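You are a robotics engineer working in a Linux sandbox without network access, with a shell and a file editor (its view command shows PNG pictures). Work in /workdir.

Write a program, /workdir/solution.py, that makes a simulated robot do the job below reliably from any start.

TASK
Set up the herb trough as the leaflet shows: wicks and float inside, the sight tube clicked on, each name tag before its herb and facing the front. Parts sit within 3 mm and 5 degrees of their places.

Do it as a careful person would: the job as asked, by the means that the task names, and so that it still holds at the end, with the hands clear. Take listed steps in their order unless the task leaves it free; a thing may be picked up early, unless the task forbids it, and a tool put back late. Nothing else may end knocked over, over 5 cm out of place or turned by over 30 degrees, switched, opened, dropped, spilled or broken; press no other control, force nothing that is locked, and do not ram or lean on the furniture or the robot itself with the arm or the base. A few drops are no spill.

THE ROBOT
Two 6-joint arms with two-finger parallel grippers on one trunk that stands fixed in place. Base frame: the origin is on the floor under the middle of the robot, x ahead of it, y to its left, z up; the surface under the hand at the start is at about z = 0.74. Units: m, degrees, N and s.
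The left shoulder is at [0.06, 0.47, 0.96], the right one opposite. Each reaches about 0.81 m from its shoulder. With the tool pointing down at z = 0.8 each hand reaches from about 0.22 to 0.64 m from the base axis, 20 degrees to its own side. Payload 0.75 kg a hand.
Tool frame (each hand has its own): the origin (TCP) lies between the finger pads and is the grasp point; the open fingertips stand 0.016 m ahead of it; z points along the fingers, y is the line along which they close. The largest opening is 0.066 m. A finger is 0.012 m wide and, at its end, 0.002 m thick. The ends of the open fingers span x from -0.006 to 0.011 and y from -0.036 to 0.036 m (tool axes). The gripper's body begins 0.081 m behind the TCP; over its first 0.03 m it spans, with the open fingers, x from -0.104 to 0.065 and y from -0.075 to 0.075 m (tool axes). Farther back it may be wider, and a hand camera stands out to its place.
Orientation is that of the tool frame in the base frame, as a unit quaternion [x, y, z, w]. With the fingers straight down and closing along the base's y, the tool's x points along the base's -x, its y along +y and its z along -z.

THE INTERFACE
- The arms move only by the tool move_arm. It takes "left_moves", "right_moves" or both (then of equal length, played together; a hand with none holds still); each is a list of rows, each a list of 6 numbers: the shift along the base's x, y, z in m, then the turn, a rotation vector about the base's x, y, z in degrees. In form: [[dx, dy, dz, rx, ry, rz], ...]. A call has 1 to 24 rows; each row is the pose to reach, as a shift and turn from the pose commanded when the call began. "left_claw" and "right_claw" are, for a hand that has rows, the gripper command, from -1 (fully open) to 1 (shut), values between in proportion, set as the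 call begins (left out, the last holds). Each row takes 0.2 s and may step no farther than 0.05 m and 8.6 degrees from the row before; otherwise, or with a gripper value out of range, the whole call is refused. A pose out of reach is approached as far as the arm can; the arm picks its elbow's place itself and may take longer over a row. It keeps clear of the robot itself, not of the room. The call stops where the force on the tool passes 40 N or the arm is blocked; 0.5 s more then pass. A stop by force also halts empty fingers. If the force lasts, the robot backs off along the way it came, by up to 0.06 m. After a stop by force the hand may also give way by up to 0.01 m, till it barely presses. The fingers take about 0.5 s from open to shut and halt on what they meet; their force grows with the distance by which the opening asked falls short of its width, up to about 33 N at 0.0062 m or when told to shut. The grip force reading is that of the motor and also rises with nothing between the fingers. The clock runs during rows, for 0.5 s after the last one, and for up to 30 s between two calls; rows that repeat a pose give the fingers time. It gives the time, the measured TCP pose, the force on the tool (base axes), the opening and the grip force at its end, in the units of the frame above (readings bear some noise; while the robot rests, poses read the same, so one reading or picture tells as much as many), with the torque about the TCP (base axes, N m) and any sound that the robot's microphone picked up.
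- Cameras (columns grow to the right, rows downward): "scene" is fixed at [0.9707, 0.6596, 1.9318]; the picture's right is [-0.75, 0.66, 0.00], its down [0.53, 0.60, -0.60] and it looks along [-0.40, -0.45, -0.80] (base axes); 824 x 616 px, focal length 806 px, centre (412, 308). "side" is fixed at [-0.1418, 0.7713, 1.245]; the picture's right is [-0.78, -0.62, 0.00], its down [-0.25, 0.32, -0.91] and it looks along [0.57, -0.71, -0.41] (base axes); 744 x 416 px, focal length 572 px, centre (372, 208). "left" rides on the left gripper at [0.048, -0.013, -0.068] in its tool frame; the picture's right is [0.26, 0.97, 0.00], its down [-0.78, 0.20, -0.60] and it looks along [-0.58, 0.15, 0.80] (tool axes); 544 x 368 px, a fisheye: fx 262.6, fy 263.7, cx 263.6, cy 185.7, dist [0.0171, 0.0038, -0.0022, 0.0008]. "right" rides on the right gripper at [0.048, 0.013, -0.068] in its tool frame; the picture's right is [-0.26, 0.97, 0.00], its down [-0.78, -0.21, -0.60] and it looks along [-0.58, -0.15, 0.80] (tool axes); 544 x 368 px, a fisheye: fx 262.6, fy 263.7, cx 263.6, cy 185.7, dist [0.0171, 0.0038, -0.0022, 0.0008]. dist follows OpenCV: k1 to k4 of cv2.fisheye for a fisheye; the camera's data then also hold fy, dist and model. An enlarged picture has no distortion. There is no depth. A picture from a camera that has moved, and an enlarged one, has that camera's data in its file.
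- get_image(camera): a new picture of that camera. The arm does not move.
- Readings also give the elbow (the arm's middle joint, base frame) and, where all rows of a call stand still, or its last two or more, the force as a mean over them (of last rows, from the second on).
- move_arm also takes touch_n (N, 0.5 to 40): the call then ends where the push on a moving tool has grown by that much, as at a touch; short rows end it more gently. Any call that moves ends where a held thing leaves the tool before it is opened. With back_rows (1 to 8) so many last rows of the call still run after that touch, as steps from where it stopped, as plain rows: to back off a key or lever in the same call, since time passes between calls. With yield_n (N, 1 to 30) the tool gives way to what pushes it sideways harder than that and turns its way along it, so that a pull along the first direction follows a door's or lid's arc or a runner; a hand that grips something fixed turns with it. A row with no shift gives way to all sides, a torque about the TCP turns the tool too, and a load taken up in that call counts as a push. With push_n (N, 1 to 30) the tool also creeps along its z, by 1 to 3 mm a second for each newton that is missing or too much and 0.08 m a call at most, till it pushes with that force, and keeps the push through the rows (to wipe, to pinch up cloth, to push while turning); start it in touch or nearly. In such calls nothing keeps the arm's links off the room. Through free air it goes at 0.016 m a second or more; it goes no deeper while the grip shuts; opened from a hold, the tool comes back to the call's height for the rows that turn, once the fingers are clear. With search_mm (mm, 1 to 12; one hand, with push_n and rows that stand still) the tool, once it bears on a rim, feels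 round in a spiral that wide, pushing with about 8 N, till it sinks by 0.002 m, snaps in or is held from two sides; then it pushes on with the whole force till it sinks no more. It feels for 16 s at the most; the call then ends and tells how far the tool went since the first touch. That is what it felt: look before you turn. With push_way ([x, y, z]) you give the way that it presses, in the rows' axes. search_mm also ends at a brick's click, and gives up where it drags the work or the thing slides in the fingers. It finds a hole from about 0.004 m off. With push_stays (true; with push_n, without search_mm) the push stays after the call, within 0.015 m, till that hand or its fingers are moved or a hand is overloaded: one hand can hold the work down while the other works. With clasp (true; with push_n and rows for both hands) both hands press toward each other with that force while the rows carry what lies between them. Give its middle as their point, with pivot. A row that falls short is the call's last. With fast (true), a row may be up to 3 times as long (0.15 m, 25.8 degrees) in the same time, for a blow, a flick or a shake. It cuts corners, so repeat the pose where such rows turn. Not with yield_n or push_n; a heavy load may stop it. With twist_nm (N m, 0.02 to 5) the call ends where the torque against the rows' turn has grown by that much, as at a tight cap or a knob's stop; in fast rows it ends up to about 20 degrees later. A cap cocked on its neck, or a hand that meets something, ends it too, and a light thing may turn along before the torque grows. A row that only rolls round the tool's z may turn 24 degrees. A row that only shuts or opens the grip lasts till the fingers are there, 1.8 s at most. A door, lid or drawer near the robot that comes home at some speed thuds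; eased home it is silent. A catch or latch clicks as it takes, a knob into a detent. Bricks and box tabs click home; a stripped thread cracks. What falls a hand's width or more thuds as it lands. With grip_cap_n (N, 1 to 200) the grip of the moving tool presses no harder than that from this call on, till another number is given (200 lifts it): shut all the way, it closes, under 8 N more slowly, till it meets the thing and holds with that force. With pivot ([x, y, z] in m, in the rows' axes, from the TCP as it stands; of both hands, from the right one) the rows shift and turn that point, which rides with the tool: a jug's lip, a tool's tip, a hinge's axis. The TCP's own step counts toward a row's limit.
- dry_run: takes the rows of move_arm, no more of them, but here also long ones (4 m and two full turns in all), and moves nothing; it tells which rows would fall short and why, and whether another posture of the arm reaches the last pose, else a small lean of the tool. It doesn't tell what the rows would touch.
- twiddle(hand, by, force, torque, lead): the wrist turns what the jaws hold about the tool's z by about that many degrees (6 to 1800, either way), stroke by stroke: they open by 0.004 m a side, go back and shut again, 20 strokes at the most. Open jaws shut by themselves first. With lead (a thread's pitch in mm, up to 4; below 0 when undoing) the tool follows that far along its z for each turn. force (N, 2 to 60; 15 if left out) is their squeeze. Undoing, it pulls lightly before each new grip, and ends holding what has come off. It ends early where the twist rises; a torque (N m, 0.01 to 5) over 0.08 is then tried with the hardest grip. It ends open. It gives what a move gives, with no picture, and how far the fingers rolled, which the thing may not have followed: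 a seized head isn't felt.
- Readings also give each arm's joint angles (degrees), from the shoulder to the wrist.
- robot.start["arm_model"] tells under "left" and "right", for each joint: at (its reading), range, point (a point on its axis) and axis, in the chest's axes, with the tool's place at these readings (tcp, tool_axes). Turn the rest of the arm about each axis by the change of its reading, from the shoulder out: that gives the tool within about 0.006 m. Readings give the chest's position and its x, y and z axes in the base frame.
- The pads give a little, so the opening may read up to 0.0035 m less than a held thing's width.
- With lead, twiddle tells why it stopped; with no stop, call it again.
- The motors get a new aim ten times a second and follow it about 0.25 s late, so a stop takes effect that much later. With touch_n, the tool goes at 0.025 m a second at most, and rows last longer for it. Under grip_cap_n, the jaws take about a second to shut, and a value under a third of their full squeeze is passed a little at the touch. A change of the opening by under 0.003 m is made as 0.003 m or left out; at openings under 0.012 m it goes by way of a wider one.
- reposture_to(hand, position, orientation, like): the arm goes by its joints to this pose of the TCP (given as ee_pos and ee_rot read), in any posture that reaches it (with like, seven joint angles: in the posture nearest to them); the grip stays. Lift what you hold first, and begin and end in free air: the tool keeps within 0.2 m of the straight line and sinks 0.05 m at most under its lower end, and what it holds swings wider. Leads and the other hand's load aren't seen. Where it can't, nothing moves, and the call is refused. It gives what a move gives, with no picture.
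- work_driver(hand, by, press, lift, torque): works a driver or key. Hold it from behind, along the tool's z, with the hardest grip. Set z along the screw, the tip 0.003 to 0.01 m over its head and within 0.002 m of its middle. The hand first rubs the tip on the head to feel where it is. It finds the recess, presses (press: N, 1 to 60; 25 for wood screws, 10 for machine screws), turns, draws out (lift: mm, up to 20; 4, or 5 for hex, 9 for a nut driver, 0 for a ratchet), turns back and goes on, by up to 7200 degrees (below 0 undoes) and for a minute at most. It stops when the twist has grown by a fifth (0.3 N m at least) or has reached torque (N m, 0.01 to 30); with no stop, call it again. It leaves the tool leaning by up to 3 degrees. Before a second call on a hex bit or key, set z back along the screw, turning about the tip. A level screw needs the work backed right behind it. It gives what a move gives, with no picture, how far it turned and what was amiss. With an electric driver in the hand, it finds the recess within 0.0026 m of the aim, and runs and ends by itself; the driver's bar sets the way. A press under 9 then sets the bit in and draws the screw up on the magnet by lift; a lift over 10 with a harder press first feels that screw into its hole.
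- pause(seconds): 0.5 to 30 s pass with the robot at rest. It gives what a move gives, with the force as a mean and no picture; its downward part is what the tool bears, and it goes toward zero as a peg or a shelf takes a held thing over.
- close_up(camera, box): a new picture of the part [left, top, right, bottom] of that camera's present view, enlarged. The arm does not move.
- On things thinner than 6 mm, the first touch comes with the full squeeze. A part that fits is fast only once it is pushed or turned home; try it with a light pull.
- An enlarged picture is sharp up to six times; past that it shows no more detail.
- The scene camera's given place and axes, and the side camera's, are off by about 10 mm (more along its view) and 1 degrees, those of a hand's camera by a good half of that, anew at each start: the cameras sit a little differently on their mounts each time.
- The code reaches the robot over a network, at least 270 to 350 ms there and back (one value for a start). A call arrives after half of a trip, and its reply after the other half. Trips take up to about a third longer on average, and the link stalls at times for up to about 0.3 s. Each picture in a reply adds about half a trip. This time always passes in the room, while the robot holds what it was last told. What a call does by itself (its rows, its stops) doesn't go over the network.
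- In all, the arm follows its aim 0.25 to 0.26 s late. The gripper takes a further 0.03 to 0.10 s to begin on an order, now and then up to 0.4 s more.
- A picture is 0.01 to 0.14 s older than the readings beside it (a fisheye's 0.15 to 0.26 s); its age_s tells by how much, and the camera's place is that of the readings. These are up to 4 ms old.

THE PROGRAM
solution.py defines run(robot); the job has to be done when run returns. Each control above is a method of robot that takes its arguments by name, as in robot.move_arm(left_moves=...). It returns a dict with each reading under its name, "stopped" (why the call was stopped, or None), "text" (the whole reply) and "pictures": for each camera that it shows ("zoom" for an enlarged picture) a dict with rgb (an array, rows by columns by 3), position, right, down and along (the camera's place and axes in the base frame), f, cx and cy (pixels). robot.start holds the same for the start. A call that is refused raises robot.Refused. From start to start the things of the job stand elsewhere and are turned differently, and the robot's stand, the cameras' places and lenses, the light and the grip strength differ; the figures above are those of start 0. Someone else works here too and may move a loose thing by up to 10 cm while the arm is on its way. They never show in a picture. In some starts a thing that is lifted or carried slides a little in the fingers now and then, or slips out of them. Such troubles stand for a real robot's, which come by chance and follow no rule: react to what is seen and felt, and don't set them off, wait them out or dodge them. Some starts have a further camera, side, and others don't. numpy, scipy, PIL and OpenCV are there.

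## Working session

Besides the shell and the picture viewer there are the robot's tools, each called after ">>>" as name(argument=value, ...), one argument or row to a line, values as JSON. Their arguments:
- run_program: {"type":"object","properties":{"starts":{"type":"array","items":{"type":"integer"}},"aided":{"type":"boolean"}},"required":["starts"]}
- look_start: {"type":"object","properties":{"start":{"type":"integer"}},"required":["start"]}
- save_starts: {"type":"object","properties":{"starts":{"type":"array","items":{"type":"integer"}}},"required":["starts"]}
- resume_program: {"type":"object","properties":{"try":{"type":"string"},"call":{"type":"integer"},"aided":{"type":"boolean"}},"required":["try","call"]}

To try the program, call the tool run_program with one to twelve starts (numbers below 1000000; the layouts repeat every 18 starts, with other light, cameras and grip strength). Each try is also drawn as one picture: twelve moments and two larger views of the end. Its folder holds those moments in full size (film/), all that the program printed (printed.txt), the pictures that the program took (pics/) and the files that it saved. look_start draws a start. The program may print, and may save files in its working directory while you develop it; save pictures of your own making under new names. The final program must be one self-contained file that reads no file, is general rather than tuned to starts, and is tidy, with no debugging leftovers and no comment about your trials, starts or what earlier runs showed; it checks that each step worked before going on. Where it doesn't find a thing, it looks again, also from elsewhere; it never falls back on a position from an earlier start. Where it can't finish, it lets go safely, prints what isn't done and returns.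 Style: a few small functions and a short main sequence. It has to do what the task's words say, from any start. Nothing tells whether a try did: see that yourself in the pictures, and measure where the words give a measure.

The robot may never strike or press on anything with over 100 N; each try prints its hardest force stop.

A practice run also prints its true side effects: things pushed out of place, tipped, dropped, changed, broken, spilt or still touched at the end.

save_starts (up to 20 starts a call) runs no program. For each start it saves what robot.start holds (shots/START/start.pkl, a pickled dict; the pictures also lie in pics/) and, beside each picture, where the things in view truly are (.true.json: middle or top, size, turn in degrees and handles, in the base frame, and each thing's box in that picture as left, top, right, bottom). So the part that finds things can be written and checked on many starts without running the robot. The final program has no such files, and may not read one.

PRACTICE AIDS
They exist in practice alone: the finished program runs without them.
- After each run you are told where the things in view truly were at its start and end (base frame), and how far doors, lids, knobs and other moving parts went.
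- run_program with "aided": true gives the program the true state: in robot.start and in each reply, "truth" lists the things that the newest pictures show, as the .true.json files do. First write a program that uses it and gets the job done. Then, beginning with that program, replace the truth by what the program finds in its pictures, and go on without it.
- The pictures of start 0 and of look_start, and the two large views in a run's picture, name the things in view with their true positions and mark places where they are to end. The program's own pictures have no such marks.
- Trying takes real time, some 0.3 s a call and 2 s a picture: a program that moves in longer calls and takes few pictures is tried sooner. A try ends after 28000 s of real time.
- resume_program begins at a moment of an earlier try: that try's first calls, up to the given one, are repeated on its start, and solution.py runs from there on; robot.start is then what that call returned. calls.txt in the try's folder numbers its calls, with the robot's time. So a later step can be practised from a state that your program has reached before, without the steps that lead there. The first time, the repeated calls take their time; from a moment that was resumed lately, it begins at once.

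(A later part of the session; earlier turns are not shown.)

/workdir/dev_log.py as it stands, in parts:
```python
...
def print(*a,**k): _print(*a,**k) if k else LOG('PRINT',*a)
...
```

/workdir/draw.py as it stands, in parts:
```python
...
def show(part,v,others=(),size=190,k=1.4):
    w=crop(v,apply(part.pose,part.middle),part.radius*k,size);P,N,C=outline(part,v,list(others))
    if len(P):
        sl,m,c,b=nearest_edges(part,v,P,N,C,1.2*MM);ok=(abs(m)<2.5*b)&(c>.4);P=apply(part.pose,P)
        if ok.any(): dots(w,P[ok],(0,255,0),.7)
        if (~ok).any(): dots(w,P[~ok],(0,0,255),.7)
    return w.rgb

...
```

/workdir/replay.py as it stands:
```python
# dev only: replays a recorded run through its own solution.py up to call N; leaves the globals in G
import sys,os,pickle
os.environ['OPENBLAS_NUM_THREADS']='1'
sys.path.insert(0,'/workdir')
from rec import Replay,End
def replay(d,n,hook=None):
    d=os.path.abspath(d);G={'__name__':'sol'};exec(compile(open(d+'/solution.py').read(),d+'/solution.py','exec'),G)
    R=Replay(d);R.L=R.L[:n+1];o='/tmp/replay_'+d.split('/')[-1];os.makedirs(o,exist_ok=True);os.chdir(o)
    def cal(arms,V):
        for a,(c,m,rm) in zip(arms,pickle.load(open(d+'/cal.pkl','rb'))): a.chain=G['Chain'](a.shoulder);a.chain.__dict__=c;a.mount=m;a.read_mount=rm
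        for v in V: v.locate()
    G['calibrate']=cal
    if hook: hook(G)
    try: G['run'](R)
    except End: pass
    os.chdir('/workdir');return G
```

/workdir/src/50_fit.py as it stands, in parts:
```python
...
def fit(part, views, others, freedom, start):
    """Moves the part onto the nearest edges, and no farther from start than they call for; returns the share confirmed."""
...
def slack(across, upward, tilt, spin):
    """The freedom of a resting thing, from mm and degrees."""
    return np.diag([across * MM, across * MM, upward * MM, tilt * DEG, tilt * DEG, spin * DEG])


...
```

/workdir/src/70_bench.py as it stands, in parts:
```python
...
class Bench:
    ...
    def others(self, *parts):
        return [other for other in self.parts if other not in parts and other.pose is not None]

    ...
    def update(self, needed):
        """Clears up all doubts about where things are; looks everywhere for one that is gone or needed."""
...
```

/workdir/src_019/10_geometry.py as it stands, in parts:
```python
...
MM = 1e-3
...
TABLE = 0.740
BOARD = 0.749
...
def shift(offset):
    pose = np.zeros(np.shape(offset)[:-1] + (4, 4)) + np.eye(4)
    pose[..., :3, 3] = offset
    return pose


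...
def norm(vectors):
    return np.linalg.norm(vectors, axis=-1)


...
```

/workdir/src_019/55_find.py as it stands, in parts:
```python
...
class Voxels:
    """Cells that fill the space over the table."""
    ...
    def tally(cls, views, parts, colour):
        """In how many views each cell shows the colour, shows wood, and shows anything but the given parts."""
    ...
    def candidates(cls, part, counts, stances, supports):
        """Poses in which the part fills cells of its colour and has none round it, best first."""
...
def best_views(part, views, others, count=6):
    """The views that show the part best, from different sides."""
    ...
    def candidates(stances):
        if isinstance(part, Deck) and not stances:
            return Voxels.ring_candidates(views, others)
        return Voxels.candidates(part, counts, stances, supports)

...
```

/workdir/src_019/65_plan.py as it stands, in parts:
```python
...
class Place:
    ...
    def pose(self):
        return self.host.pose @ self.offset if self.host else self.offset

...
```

```bash
cd /workdir && cat > t_99.py <<'E'
from replay import replay
import numpy as np
G=replay('runs/025_start99',60);globals().update({k:v for k,v in G.items() if k not in('print','__name__')});b=G['_D']['b'];w=b.wicks[2]
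V=b.views;O=b.others(w);T=shift([.469,.242,.7495])
counts=Voxels.tally(V,O,'pale');C=Voxels.candidates(w,counts,w.stances[:1],[TABLE,BOARD+MM,b.deck.pose[2,3]+15*MM])
print(len(C),[(k,(c[:3,3]-T[:3,3]).round(3)) for k,c in enumerate(C) if norm(c[:3,3]-T[:3,3])<.03])
print([c[:3,3].round(2).tolist() for c in C[:25]])
w.pose=T;B=best_views(w,V,O);print(fit(w,B,O,slack(5,4,.5,6),T))
cv2.imwrite('v/a.png',np.hstack([show(w,v,O,250) for v in B])[...,::-1])
i=np.rint((T[:3,3]-Voxels.ORIGIN)/Voxels.CELL).astype(int);print(counts[:,i[0],i[1],:10])
E
python3 t_99.py
```

```text
36 []
[[0.17, 0.13, 0.75], [0.17, 0.14, 0.74], [0.17, 0.13, 0.77], [0.17, 0.15, 0.75], [0.18, 0.37, 0.77], [0.18, 0.33, 0.77], [0.18, 0.31, 0.77], [0.17, 0.15, 0.77], [0.17, -0.0, 0.74], [0.17, 0.36, 0.74], [0.17, 0.36, 0.75], [0.17, 0.02, 0.77], [0.17, 0.16, 0.74], [0.17, -0.0, 0.75], [0.17, 0.32, 0.74], [0.17, -0.0, 0.77], [0.17, 0.18, 0.75], [0.17, 0.33, 0.75], [0.17, 0.3, 0.75], [0.17, -0.15, 0.77], [0.17, 0.18, 0.77], [0.16, -0.17, 0.74], [0.17, -0.03, 0.75], [0.17, 0.26, 0.75], [0.17, -0.15, 0.75]]
0.9497716894977168
[[5 5 5 5 4 4 4 4 3 2]
 [0 0 0 0 0 0 0 0 0 1]
 [5 5 5 5 4 4 4 4 3 3]]
```

View /workdir/v/a.png

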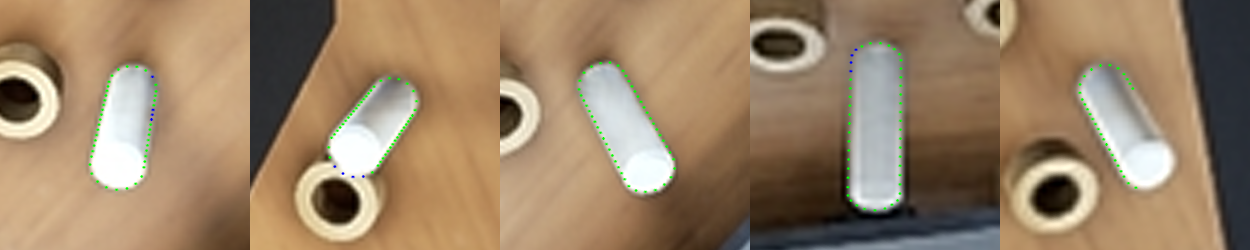

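```bash
cd /workdir && cat src/55_find.py && cat t_99.py && wc -l src/*
```

```text
# ---------------------------------------------------------------- finding parts

class Voxels:
    """Cells that fill the space over the table."""
    CELL = np.array([3, 3, 6]) * MM
    ORIGIN = np.array([0.15, -0.75, TABLE + 3 * MM])
    SIZE = (230, 470, 22)
    STRIDES = np.array([SIZE[1] * SIZE[2], SIZE[2], 1])

    @classmethod
    def tally(cls, views, parts, colour):
        """In how many views each cell shows the colour, shows wood, and shows anything but the given parts."""
        counts = np.zeros((3, cls.SIZE[2], *cls.SIZE[:2]), np.uint8)
        for view in views:
            bits = (view.mask(colour) + 2 * view.mask('wood') + 4) * view.beside(parts)
            lens = np.array([[view.focal, 0, view.centre[0]], [0, view.focal, view.centre[1]], Z])
            for level in range(cls.SIZE[2]):
                plane = np.c_[cls.CELL * Y, cls.CELL * X, cls.ORIGIN + level * cls.CELL * Z - view.eye]
                warp = lens @ view.pose[:3, :3].T @ plane
                flat = cv2.warpPerspective(bits, warp, cls.SIZE[1::-1], flags=cv2.INTER_NEAREST | cv2.WARP_INVERSE_MAP)
                flat *= np.arange(cls.SIZE[1]) * warp[2, 0] > -np.arange(cls.SIZE[0])[:, None] * warp[2, 1] - warp[2, 2]
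                for k in range(3):
                    counts[k, level] += flat >> k & 1
        return np.moveaxis(counts, 1, -1)

    @classmethod
    def candidates(cls, part, counts, stances, supports):
        """Poses in which the part fills cells of its colour and has none round it, best first."""
        body = Piece(None, np.concatenate([piece.corners for piece in part.pieces if piece.colour == part.colour]) / MM)
        middle, size = (body.low + body.high) / 2, norm(body.high - body.low)
        margin = 6 * MM + 0.06 * size
        probes = scatter(6000, 3) * ((body.high - body.low) / 2 + margin)
        distances = body.distance(middle + probes)
        inside, around = probes[abs(distances + 2 * MM) < 1.2 * MM][:70], probes[(distances > 3 * MM) & (distances < margin)]
        votes = counts[0] / (np.float32(0.8) * (counts[0] + counts[1]) + np.float32(0.2) * counts[2] + 0.5)
        width = int(1.6 * np.median(body.high - body.low) / cls.CELL[0]) + 4
        votes, found = (votes - 0.7 * ndimage.grey_opening(votes, (width, width, 1))).ravel(), []

        def mean_votes(cells, points):
            offsets = np.rint(points / cls.CELL).astype(int) @ cls.STRIDES
            return sum(votes.take(cells + offset, mode='clip') for offset in offsets) / len(offsets)

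        for stance, support in itertools.product(stances, supports):
            height = support + apply(stance, middle)[2]
            level = round((height - cls.ORIGIN[2]) / cls.CELL[2])
            cells = grid(*[range(0, count, 1 + (size > 0.06)) for count in cls.SIZE[:2]], [level])
            cells = cells[votes.take(cells @ cls.STRIDES, mode='clip') >= (0.1 if size < 0.06 else 0.01 if size < 0.2 else 0)]
            round_about = len(part.symmetries) > 1 and abs(stance[2, 2]) > 0.9
            for heading in [0] if round_about else np.arange(0, 360, 5 if size > 0.2 else 15) * DEG:
                pose = turn('z', heading) @ stance
                inner, outer = inside @ pose[:3, :3].T, around @ pose[:3, :3].T
                outer = outer[abs(outer[:, 2]) < inner[:, 2].max() + 2 * MM][:70]
                merit = mean_votes(cells @ cls.STRIDES, inner) - 0.8 * mean_votes(cells @ cls.STRIDES, outer)
                for _ in range(min(len(cells), 12 if round_about else 4)):
                    best = merit.argmax()
                    place = np.r_[(cls.ORIGIN + cells[best] * cls.CELL)[:2], height]
                    found.append((merit[best], shift(place - apply(pose, middle)) @ pose))
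                    merit[norm(cells - cells[best]) < 8] = -1
        return [pose for merit, pose in sorted(found, key=lambda entry: -entry[0]) if merit > 0.1]

    @classmethod
    def ring_candidates(cls, views, parts):
        """Poses, however tilted, in which the deck has its yellow and blue rings on cells of these colours, best first."""
        votes, middles, found = [], [], []
        for colour in ('yellow', 'blue'):
            counts = cls.tally(views, parts, colour)
            votes.append((counts[0] / (counts[2] + np.float32(1))) ** 3)
            dense = ndimage.gaussian_filter(votes[-1], [8, 8, 2])
            peaks = np.argwhere((dense == ndimage.maximum_filter(dense, 5)) & (dense > 1e-4))
            middles.append(cls.ORIGIN + peaks * cls.CELL)
        rings = [ring(15, 30, at=at) * MM for at in POT_PLACES[1:]]
        middle, steps = np.mean(rings, (0, 1)), scatter(1000, 6) * [0.012, 0.012, 0.012, 0.9, 0.4, 0.3]
        for yellow, blue in itertools.product(*middles):
            if abs(norm(blue - yellow) - 0.08) < 0.04:
                pose = shift((yellow + blue) / 2) @ turn('z', np.arctan2(*(blue - yellow)[1::-1]))
                for step in (steps * 0.75 ** stage for stage in range(8)):
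                    poses = pose @ shift(step[:, :3]) @ turn('z', step[:, 5]) @ turn('y', step[:, 4]) @ turn('x', step[:, 3])
                    cells = [(carried(poses, points - middle) - cls.ORIGIN) / cls.CELL for points in rings]
                    merit = np.prod([ndimage.map_coordinates(vote, at.T, order=1).mean(0) for vote, at in zip(votes, cells)], 0)
                    pose = poses[merit.argmax()]
                found.append((merit.max(), pose @ shift(-middle)))
        return [pose for merit, pose in sorted(found, key=lambda entry: -entry[0])]


def impossible(part, others):
    """Whether the part hangs in the air or reaches well into another."""
    skin, core = apply(part.pose, np.array([part.skin, (part.skin + part.middle) / 2]))
    if part.radius < 0.1 and skin[:, 2].min() > BOARD + 0.012 and clearance(skin, others).min() > 0.01:
        return True
    return any((piece.distance(apply(inv(other.pose), core)) < 0).mean() > 0.3 for other in others for piece in other.solids)


def best_views(part, views, others, count=6):
    """The views that show the part best, from different sides."""
    points, chosen = apply(part.pose, part.skin[::1 + len(part.skin) // 30]), []
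    ways = np.array([view.eye for view in views]) - points.mean(0)
    merit = np.array([view.shows(points, others).mean() ** 2 * np.sqrt(view.focal / 300) for view in views]) / norm(ways)
    while len(chosen) < count and merit.max() > 0.3:
        chosen.append(views[merit.argmax()])
        merit *= np.minimum(norm(unit(ways) - unit(ways[merit.argmax()])) / 0.4, 1)
    return chosen


def find(part, views, others, supports):
    """Gives the part the pose at which the views show it best, or none; returns how much of its outline they confirm."""
    counts, tried, best, best_share = Voxels.tally(views, others, part.colour), [], None, LIKELY

    def candidates(stances):
        if isinstance(part, Deck) and not stances:
            return Voxels.ring_candidates(views, others)
        return Voxels.candidates(part, counts, stances, supports)

    marks = np.array([[0, 0, 0], 0.05 * Z, 0.04 * X * (len(part.symmetries) == 1)])
    for stances, tilt in ((part.stances[:1], 0.5), (part.stances[1:], 8)):
        before = len(tried)
        for part.pose in candidates(stances) if best_share < SURE else []:
            if any(norm(apply(part.pose, marks) - old).max() < 0.025 for old in tried) or impossible(part, others):
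                continue
            tried.append(apply(part.pose, marks))
            chosen = best_views(part, views, others)
            share = seek(part, chosen, others, slack(9 + 60 * part.radius, 0, 0, 20 - 90 * part.radius))
            freedom = slack(5, 4, tilt, 6)
            if share > 0.27:
                share = fit(part, chosen, others, freedom, part.pose)
            if 0.4 < share < SURE:
                seek(part, chosen, others, freedom)
                share = fit(part, chosen, others, freedom, part.pose)
            share *= 1 if part.upright else 0.93
            DEBUG('cand', part, share)
            if share > best_share and len(best_views(part, views, others)) > 1 and not impossible(part, others):
                best, best_share = part.pose, share
            if len(tried) - before >= (3 if best_share > SURE else 15):
                break
    part.pose = best
    return best_share
from replay import replay
import numpy as np
G=replay('runs/025_start99',60);globals().update({k:v for k,v in G.items() if k not in('print','__name__')});b=G['_D']['b'];w=b.wicks[2]
V=b.views;O=b.others(w);T=shift([.469,.242,.7495])
counts=Voxels.tally(V,O,'pale');C=Voxels.candidates(w,counts,w.stances[:1],[TABLE,BOARD+MM,b.deck.pose[2,3]+15*MM])
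print(len(C),[(k,(c[:3,3]-T[:3,3]).round(3)) for k,c in enumerate(C) if norm(c[:3,3]-T[:3,3])<.03])
print([c[:3,3].round(2).tolist() for c in C[:25]])
w.pose=T;B=best_views(w,V,O);print(fit(w,B,O,slack(5,4,.5,6),T))
cv2.imwrite('v/a.png',np.hstack([show(w,v,O,250) for v in B])[...,::-1])
i=np.rint((T[:3,3]-Voxels.ORIGIN)/Voxels.CELL).astype(int);print(counts[:,i[0],i[1],:10])
  135 src/10_geometry.py
  212 src/20_shapes.py
  112 src/30_view.py
  172 src/35_arm.py
  123 src/40_calibrate.py
  171 src/50_fit.py
  137 src/55_find.py
   64 src/60_clutter.py
  169 src/65_plan.py
  159 src/70_bench.py
  347 src/80_job.py
 1801 total
```

```bash
cd /workdir && cat src/70_bench.py src/80_job.py
```

```text
# ---------------------------------------------------------------- knowing where things are

class Bench:
    """Both arms, the parts and the clutter between which they move."""

    def __init__(self, robot):
        self.arms = [Arm(robot, 'left'), Arm(robot, 'right')]
        self.trough, self.deck, self.float, self.tube = Trough(), Deck(), Float(), Tube()
        self.pots, self.tags, self.wicks = list(map(Pot, HERBS)), list(map(Tag, HERBS)), [Wick() for _ in HERBS]
        self.parts = [self.trough, self.deck, *self.pots, *self.tags, self.float, self.tube, *self.wicks]
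        self.assembly = {self.trough: np.eye(4)}  # the parts that are in place, and their poses on the trough
        self.doubtful, self.views, self.clutter = set(), [], None
        self.surveys, self.pulled = 0, 0.0

    @property
    def host(self):
        """The part by which the trough is best seen and held at present."""
        return self.deck if self.deck in self.assembly else self.trough

    def others(self, *parts):
        return [other for other in self.parts if other not in parts and other.pose is not None]

    def survey(self):
        """Looks over the whole table with both hands, each time from other places, and finds the parts that are missing."""
        self.views = []
        for arm in self.arms:
            self.park(arm)
        for arm in self.arms:
            for posture in np.add(SURVEY, np.multiply([0, -0.02, 0.005, 12, 0], self.surveys % 3)):
                if not self.surveys or arm.chain.allows(arm.posture(*posture)):
                    arm.glide([arm.posture(*posture)])
                    self.views.append(arm.look())
            arm.glide([arm.posture(*REST)])
        self.surveys += 1
        if self.clutter is None:
            calibrate(self.arms, self.views)
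        for part in self.others(*self.assembly):
            if self.follow(part, self.views) < 0.7:
                part.pose = None
        for part in self.parts:
            if part.pose is None and self.search(part) < 0.85 or part.pose is not None and not part.upright:
                self.doubtful.add(part)
        self.clutter = Clutter(self.views, self.others())
        DEBUG('bench', self)

    def inspect(self, part):
        """Takes pictures of the part from close by and from several sides."""
        views = []
        for arm, tool in viewpoints(part, self.arms, self.others(part), self.clutter, 3):
            with contextlib.suppress(Failed):
                self.go(arm, arm.chain.joints(tool), WIDEST)
                views.append(arm.look())
        self.views += views
        if self.host.pose is not None:
            self.follow(self.host, views)
        return views

    def search(self, part, to_beat=LIKELY):
        """Looks for a better pose of the part in all views that were taken since the last thing was moved."""
        others, supports, before = self.others(part), [TABLE, BOARD + MM] + [BOARD + 8 * MM] * (part is self.deck), part.pose
        if self.deck in others and part.radius < 0.1:
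            supports.append(self.deck.pose[2, 3] + 15 * MM)
        if part is self.host:
            others, supports = self.others(*self.assembly), [TABLE + self.assembly[part][2, 3]]
        share = find(part, self.views, others, supports)
        DEBUG('find', part, share)
        if share <= to_beat:
            part.pose = before
            return 0.0
        self.note(part, self.views)
        return share

    def follow(self, part, views, freedom=None):
        """Corrects a resting part's pose; returns how much of its outline the views confirm."""
        DEBUG('cand', before := part.pose)
        chosen = best_views(part, views, self.others(part)) if len(views) > 4 else views
        if freedom is None:
            freedom = slack(1.5, 0.3, 0.2 if part.upright else 1, 0.08 / part.radius)
        share = track(part, chosen, self.others(part), freedom)
        DEBUG('confirm', part, share, difference(before, part.pose), chosen)
        if share:
            self.note(part, views)
        return share

    def note(self, part, views=()):
        """Draws the conclusions from a part's new pose."""
        if part in self.tags:
            face_lettering(part, views, self.others(part))
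        if part is self.host:
            origin = part.pose @ inv(self.assembly[part])
            for member, offset in self.assembly.items():
                member.pose = origin @ offset

    def confirm(self, part, view):
        if not self.follow(part, [view]) and len(outline(part, view, self.others(part))[0]) > 15:
            self.doubtful.add(part)
            raise Failed(f'the {part.name} is not where it was expected')

    def examine(self, part):
        """Makes sure of a part's pose from close by, and forgets it if the part is not to be seen thereabouts."""
        for enough in (0.75, 0.7, 0.65):
            share = self.follow(part, self.inspect(part), loose_slack(part))
            if share > enough - 0.1 * (part is self.trough):  # filled sockets are hard to see
                return
            if not self.search(part, max(share + 0.05, LIKELY)) and not share:
                break
        part.pose = None

    def update(self, needed):
        """Clears up all doubts about where things are; looks everywhere for one that is gone or needed."""
        for surveys in itertools.count():
            known = self.others()
            for part in known:
                if part in self.doubtful:
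                    self.examine(part)
            self.doubtful.clear()
            missing = [part for part in [needed, self.host, *known * (surveys == 0)] if part.pose is None]
            if not missing:
                return
            if surveys == 3 or self.surveys > 7:
                raise Hopeless(f'the {missing[0].name} was not found within reach')
            self.survey()

    def check_hold(self, arm, view):
        """Measures how the part sits in the fingers; returns whether it was seen there."""
        part = arm.load
        part.pose = view.tool @ arm.hold
        axes = view.tool[:3, :3].T
        steps = np.block([[axes, 0 * axes], [np.cross(axes, part.pose[:3, 3] - apply(view.tool, PAD)), axes]])
        others, freedom = self.others(part), np.diag([1.5 * MM, 0.5 * MM, 1.5 * MM, DEG, 3 * DEG, DEG]) @ steps
        share = fit(part, [view], others, 0.001 * freedom, part.pose)
        if share > 0.6:  # it has not moved, and a wide search in a single view might go astray
            track(part, [view], others, freedom, widths=[0])
        else:
            share = track(part, [view], others, freedom)
        DEBUG('hold', part, share, difference(arm.hold, inv(view.tool) @ part.pose), [view])
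        arm.hold = inv(view.tool) @ part.pose
        return share > 0

    def go(self, arm, joints, gap=None):
        """Takes an arm to a posture by a free way, with the other one at rest; the fingers may open wider on the way."""
        if not arm.chain.allows(joints, slack=3 * DEG):
            raise Failed(f'the {arm.name} arm does not reach there')
        if abs(joints - arm.posture(*REST)).max() > 0:
            self.park(self.arms[arm is self.arms[0]])
            arm.tried.append(arm.chain.tool(joints))
        points = hand_points(arm.side, max(arm.gap, gap or 0))
        if arm.load:
            points = np.r_[points, apply(arm.hold, arm.load.skin)]
        path = plan_path(arm, arm.joints, joints, points, self.others(arm.load), self.clutter)
        arm.glide(path, gap=gap if gap and gap > arm.gap else None)

    def park(self, arm):
        if self.clutter is None:
            arm.glide([arm.posture(*REST)], gap=WIDEST)
        elif abs(arm.joints - arm.posture(*REST)).max() > 0.1 or arm.gap < 0.9 * WIDEST:
            self.go(arm, arm.posture(*REST), WIDEST)


# ---------------------------------------------------------------- handling

def reach(bench, arm, part, grip, lift):
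    """Comes down on a part with open fingers, after a last look at it."""

    def tool(distance=0.0):
        return withdrawn(part.pose @ grip.tool, distance)

    bench.go(arm, arm.chain.joints(tool(lift)), grip.opening)
    planned = tool()
    bench.confirm(part, arm.look(apply(part.pose, part.skin)))
    bench.doubtful.add(part)
    if abs(tool() - planned).max() > 0.3:
        raise Failed(f'the {part.name} is turned another way')
    if arm.gap > grip.opening + 2 * MM:
        arm.set_gap(grip.opening)
    arm.settle(tool(lift), PAD, 1.5 * MM, 4 * MM)
    bench.views = []
    arm.glide(arm.line(tool(4 * MM)), speed=0.06)
    arm.settle(tool(), PAD, 1.2 * MM, MM, rounds=4)


def grasp(bench, arm, part, grip, lift):
    reach(bench, arm, part, grip, lift)
    tool = part.pose @ grip.tool
    if apply(tool, hand_points(arm.side, grip.width))[:, 2].min() < apply(part.pose, part.skin)[:, 2].min() + 1.3 * MM:
        arm.follow(arm.line(shift(-2.5 * MM * Z) @ tool), speed=0.03)  # a flat thing is taken with the fingertips on the table
    DEBUG('at', part, arm, tool, PAD)
    arm.set_gap(0)
    DEBUG('grip', part, arm)
    if abs(arm.gap - grip.width + 1.2 * MM) > 2 * MM + 0.03 * grip.width:
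        raise Failed(f'the {part.name} was missed')
    offset = difference(shift(PAD), inv(arm.tool) @ tool @ shift(PAD)) * [1, 0, 1, 0, 1, 0]
    arm.load, arm.hold, part.sunk = part, moved(shift(PAD), offset) @ shift(-PAD) @ inv(grip.tool), 0.0


def release(arm, gap, lift):
    """Stops pushing, opens the fingers and draws them off."""
    arm.load = None
    arm.follow([arm.joints])
    arm.set_gap(gap)
    arm.glide(arm.line(withdrawn(arm.tool, lift)), speed=0.08)


def insert(arm, place, seated, entry):
    """Leads the held part through each gate of a place till the tool has its seated pose; returns whether it got there."""
    part = arm.load

    def height(point=entry):
        return apply(arm.tool, point)[2] - apply(seated, point)[2]

    def home(point=entry):
        return not place.host or part.fast and height(point) < min(5 * MM, place.gates[-1] / 2)

    def passes(gate, floor, above):
        arm.settle(shift((gate + above) * Z) @ seated, entry, (0.7 if place.host else 2) * MM, 2 * MM, min(1.2 * DEG, MM / part.radius))
        DEBUG('above', part, arm, seated, entry)
        arm.lower(shift(floor * Z) @ seated)
        DEBUG('down', part, arm, seated, entry)
        return not place.host or height() < gate - 3 * MM

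    for gate, floor in zip(place.gates, [*np.add(place.gates[1:], 4 * MM), -3 * MM]):
        if not any(passes(gate, floor, above) for above in (3 * MM, 5 * MM)) or height() > floor + 7 * MM:
            break
    if isinstance(part, Deck) and place.host and height() < 13 * MM:  # it drops in edge by edge, and is judged by sight afterwards
        for _ in range(np.digitize(height(), [2 * MM, 5.3 * MM])):
            arm.feel(6)
            DEBUG('down', part, arm, seated, entry)
        return True
    for push in (16, 26):
        if not home() and not part.fast and height() < place.gates[0] - 2 * MM:
            arm.follow(arm.line(shift(-2 * MM * Z) @ arm.tool), speed=0.03, push=push)
            DEBUG('down', part, arm, seated, entry)
    for _ in range(2):
        if not home():
            arm.feel(6 if part.fast else 24)
            DEBUG('down', part, arm, seated, entry)
    return home() or home(PAD)


def put(bench, arm, grip, place, symmetry):
    part = arm.load

    def tool(height=0.0):
        return shift(height * Z) @ place.pose @ symmetry @ inv(arm.hold)

    bench.go(arm, arm.chain.joints(tool(place.lift)))
    for _ in range(1 if part is bench.deck else 3):  # the deck hides the trough, which a failed try may have shifted
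        for height in (place.gates[0] + 16 * MM, place.gates[0] + 4 * MM):
            view = arm.look()
            bench.check_hold(arm, view)
            if place.host and part is not bench.deck:
                bench.confirm(place.host, view)
            arm.glide(arm.line(tool(height)), speed=0.08)
        if insert(arm, place, tool(), apply(arm.hold @ inv(symmetry), part.entry)):
            break
        arm.follow(arm.line(shift((tool(place.lift) - arm.tool)[2, 3] * Z) @ arm.tool), speed=0.06)
    else:
        bench.doubtful.add(place.host)
        raise Failed(f'the {part.name} does not go into its place')
    part.pose, part.sunk = place.pose @ symmetry, place.gates[-1]
    release(arm, grip.opening, place.lift)
    view = arm.look()
    if place.host and not bench.follow(place.host, [view]):
        bench.doubtful.add(place.host)
    part.pose = place.pose @ symmetry
    if bench.follow(part, [view], slack(1.5, 1, 0.5, 0.08 / part.radius)) > 0.65 and place.holds(part) and part is not bench.deck:
        bench.doubtful.discard(part)


def hoist(bench, arm, lift):
    """Raises the load and measures how it sits; the deck is first tried low down, where it cannot swing far."""
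    part, start, hold, gap = arm.load, arm.tool, arm.hold, arm.gap
    for height in [0.018] * (part is bench.deck) + [lift]:
        arm.follow(arm.line(withdrawn(start, height)), speed=0.06)
        seen = bench.check_hold(arm, arm.look(apply(arm.tool @ arm.hold, part.skin)))
        if part is bench.deck and (not seen or norm(difference(hold, arm.hold)[3:]) > 7 * DEG):
            raise Failed('the deck swings in the fingers')
        if not seen and gap - arm.gap > 2.5 * MM:
            raise Failed(f'the {part.name} slides in the fingers')


def carry(bench, part, move):
    """Makes one move; a part that cannot be set down where it should goes back where it came from."""
    arm = move.arm
    part.pose = part.pose @ move.first_symmetry
    grasp(bench, arm, part, move.grip, move.start.lift)
    hoist(bench, arm, move.start.lift)
    tools = move.end.pose @ move.last_symmetry @ np.array([move.grip.tool, inv(arm.hold)])
    planned, actual = posture_cost(arm, tools, move.end.lift)
    try:
        if norm(difference(*tools)[3:]) > 5 * DEG and actual > planned + 1:
            raise Failed(f'the {part.name} has turned in the fingers')
        put(bench, arm, move.grip, move.end, move.last_symmetry)
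    finally:
        if arm.load:
            put(bench, arm, move.grip, move.start, move.first_symmetry)


def pull(bench, distance):
    """Drags the trough toward the robot by its front wall; returns whether there was a way to."""
    host = bench.host
    holds, goal = list(itertools.product(bench.arms, host.handles)), Place(shift(-distance * X) @ host.pose)
    _, moves = plan_moves(host, holds, Place(host.pose), [], [goal], bench.others(host, bench.trough), bench.clutter)
    DEBUG('plan', host, _, moves)
    if not moves:
        return False
    arm, grip = moves[0][:2]
    grasp(bench, arm, host, grip, goal.lift)
    arm.follow(arm.line(shift(2 * MM * Z - distance * X) @ arm.tool), speed=0.04)
    host.pose = goal.pose
    bench.pulled += distance
    bench.note(host)
    release(arm, grip.opening, goal.lift)
    return True


def push(bench, goal):
    """Slides the trough away from the robot, with both fingertips against its front wall."""
    trough, deck = bench.trough, bench.deck
    holds = list(itertools.product(bench.arms, trough.pushes))
    _, moves = plan_moves(trough, holds, Place(trough.pose, lift=goal.lift), [], [goal], [], bench.clutter)
    DEBUG('plan', trough, _, moves)
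    if not moves:
        raise Failed('the front of the trough is out of reach')
    arm, grip = moves[0][:2]
    reach(bench, arm, deck, grip._replace(tool=inv(bench.assembly[deck]) @ grip.tool), goal.lift)
    way = (goal.pose - trough.pose)[0, 3] * X
    arm.follow(arm.line(shift(way) @ arm.tool), speed=0.04)
    deck.pose = shift(way - 10 * MM * X) @ deck.pose
    bench.note(deck)
    arm.glide(arm.line(shift(goal.lift * Z - 15 * MM * X) @ arm.tool), speed=0.06)


def let_go(bench):
    """Sets down whatever the hands hold, opens them and raises them."""
    for arm in bench.arms:
        with contextlib.suppress(Failed):
            if arm.load:
                arm.lower(shift((TABLE - apply(arm.tool @ arm.hold, arm.load.skin)[:, 2].min()) * Z) @ arm.tool)
                arm.load.pose = arm.tool @ arm.hold
        with contextlib.suppress(Failed):
            if arm.load or arm.tool[2, 3] < REST[2] - 0.08:
                release(arm, min(arm.gap + 10 * MM, WIDEST), 0.04)


# ---------------------------------------------------------------- the job

def route(bench, part, goals, others):
    """The cost and the moves of the best way to bring a part to one of the goals, past the other parts."""
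    holds = [(arm, grip) for arm in bench.arms for grip in part.grips
             if all(piece.distance(apply(grip.tool, hand_body(arm.side))).min() > 4 * MM for piece in part.solids)]
    here = Place(part.pose, gates=(part.sunk,))
    if norm((part.pose - goals[0].pose)[:3, 3]) < 0.025:
        here.lift = goals[0].lift
    cost, moves = plan_moves(part, holds, here, [], goals, others, bench.clutter)
    if cost < 2 or part is bench.deck:
        return cost, moves
    stops = resting_places(part, others, bench.clutter)
    if part in bench.tags:
        stops += [Place(slot.offset @ turn('z', spin), slot.host, slot.gates, slot.lift) for slot in tag_slots(bench)
                  for spin in (0, np.pi) if all(norm((slot.pose - other.pose)[:3, 3]) > 0.03 for other in others)]
    return plan_moves(part, holds, here, stops, goals, others, bench.clutter)


def clearing(bench, part, goal, distance):
    """What the part's way would cost with the trough that much nearer and loose parts gone, and the room that this needs."""
    trough = bench.trough
    room = [apply(shift(-ahead * X) @ trough.pose, trough.skin) for ahead in np.arange(0.02, distance + 0.03, 0.015) if distance]
    others = [copy.copy(other) if other in bench.assembly else other for other in bench.others(part, *movable(bench))]
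    for other in set(others) - set(bench.parts):
        other.pose = shift(-distance * X) @ other.pose
    cost, moves = route(bench, part, [Place(shift(-distance * X) @ goal.pose, lift=goal.lift)], others)
    for move in moves[:1]:
        room += list(hand_sweep(move.arm, move.grip, part.pose @ move.first_symmetry @ move.grip.tool, move.start.lift))
    return cost + 600 * distance ** 2, np.concatenate(room or [np.zeros((1, 3))]), distance


def movable(bench):
    """The loose parts that can be stood anywhere on the table."""
    return bench.others(bench.deck, *bench.tags, *bench.assembly)


def make_room(bench, part, goal, cost):
    """Moves one thing out of the part's way, if that is worth it; returns whether it did."""

    def in_the_way(room):
        return [other for other in movable(bench) if other is not part and clearance(room, [other]).min() < 6 * MM]

    options = [clearing(bench, part, goal, distance) for distance in (0, 0.03, 0.045, 0.085) if bench.pulled + distance < 0.12]
    best, room, distance = min(((price + 1.5 * len(in_the_way(room)), room, distance) for price, room, distance in options),
                               key=lambda option: option[0])
    DEBUG('room', [round(float(option[0]), 1) for option in options], distance, [other.name for other in in_the_way(room)])
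    if not best + 0.5 < cost:
        return False
    for other in in_the_way(room):
        places = [place for place in resting_places(other, bench.others(other), bench.clutter)
                  if norm(room - apply(place.pose, other.middle)).min() > other.radius + 0.03]
        price, moves = route(bench, other, places, bench.others(other)) if places else (np.inf, [])
        DEBUG('plan', other, price, moves)
        if moves:
            carry(bench, other, moves[0])
            return True
    return distance > 0 and not in_the_way(room) and pull(bench, distance)


def install(bench, part, goal):
    """Brings a part to its place, move by move, and looks and plans anew whenever something goes wrong."""
    for arm in bench.arms:
        arm.tried = []
    for _ in range(16):
        try:
            bench.update(part)
            if part.fast and goal.holds(part):
                bench.assembly[part] = bench.assembly[goal.host] @ inv(goal.host.pose) @ part.pose
                return
            cost, moves = route(bench, part, [goal], bench.others(part))
            DEBUG('plan', part, cost, moves)
            if cost > 2 + len(moves) and make_room(bench, part, goal, cost):
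                continue
            if not moves:
                part.pose = None
                raise Failed(f'the {part.name} seems out of reach')
            carry(bench, part, moves[0])
        except Failed as trouble:
            print(f'Trying again: {trouble}.')
            bench.doubtful |= {part, bench.host}
            let_go(bench)
            if part.pose is not None and norm((part.pose - goal.pose)[:2, 3]) < 0.012:  # it will have dropped into its place
                part.pose = goal.pose
    raise Hopeless(f'the {part.name} could not be put in its place')


def complete(bench, steps):
    """Puts some parts in their places, then looks them over and does again what does not hold."""
    for _ in range(3):
        for part, goal in steps:
            if part not in bench.assembly:
                install(bench, part, goal)
        views = bench.inspect(bench.host)
        for part, goal in steps:
            if bench.follow(part, views, loose_slack(part)) < 0.7 or not goal.holds(part):
                bench.examine(part)
                if part.pose is None or not goal.holds(part):
                    del bench.assembly[part]
        if all(part in bench.assembly for part, _ in steps):
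            return
    raise Hopeless('some parts do not stay in their places')


def move_back(bench, distance):
    """Brings the trough back to about where it stood before it was dragged."""
    goal = Place(shift(distance * X) @ bench.trough.pose, lift=0.08)
    for _ in range(3):
        try:
            push(bench, goal)
        except Failed as trouble:
            print(f'Trying again: {trouble}.')
            let_go(bench)
        bench.update(bench.deck)
        if (goal.pose - bench.trough.pose)[0, 3] < 0.03:
            return
    print('The trough stands nearer to the robot than it did.')


def seat(host, at, height, gates, lift):
    return Place(shift(np.r_[at, height] * MM), host, np.multiply(gates, MM), lift * MM)


def tag_slots(bench):
    return [seat(bench.deck, at, 2, [13], 32) for at in TAG_PLACES]


def assemble(bench):
    """The steps of the leaflet."""
    trough, deck = bench.trough, bench.deck
    bench.update(trough)
    origin = trough.pose
    wicks = sorted(bench.wicks, key=lambda wick: np.inf if wick.pose is None else wick.pose[0, 3] + (not wick.upright))
    sockets = [seat(trough, at, 5, [11], 80) for at in reversed(POT_PLACES)]
    complete(bench, [*zip(wicks, sockets), (bench.float, seat(trough, GAUGE_PLACE, 5, [11.5], 80))])
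    install(bench, deck, seat(trough, (0, 0), 58, [35, 8], 52))
    install(bench, bench.tube, seat(deck, GAUGE_PLACE, 15, [8], 40))
    holes = [seat(deck, at, -21, [36], 55) for at in POT_PLACES]
    planting = [*zip(bench.pots, holes), *zip(bench.tags, tag_slots(bench))]
    complete(bench, planting)
    drift = (origin - trough.pose)[0, 3]
    if bench.pulled and drift > 0.038:
        move_back(bench, drift)
        complete(bench, planting)


def run(robot):
    robot = WRAP(robot)
    bench = Bench(robot)
    DEBUG('start', bench)
    try:
        assemble(bench)
        print('The herb trough is set up.')
    except (Failed, Hopeless) as trouble:
        let_go(bench)
        print(f'Given up: {trouble}. Not in place:', ', '.join(part.name for part in bench.parts if part not in bench.assembly))
    for arm in bench.arms:
        with contextlib.suppress(Failed):
            bench.park(arm)
```

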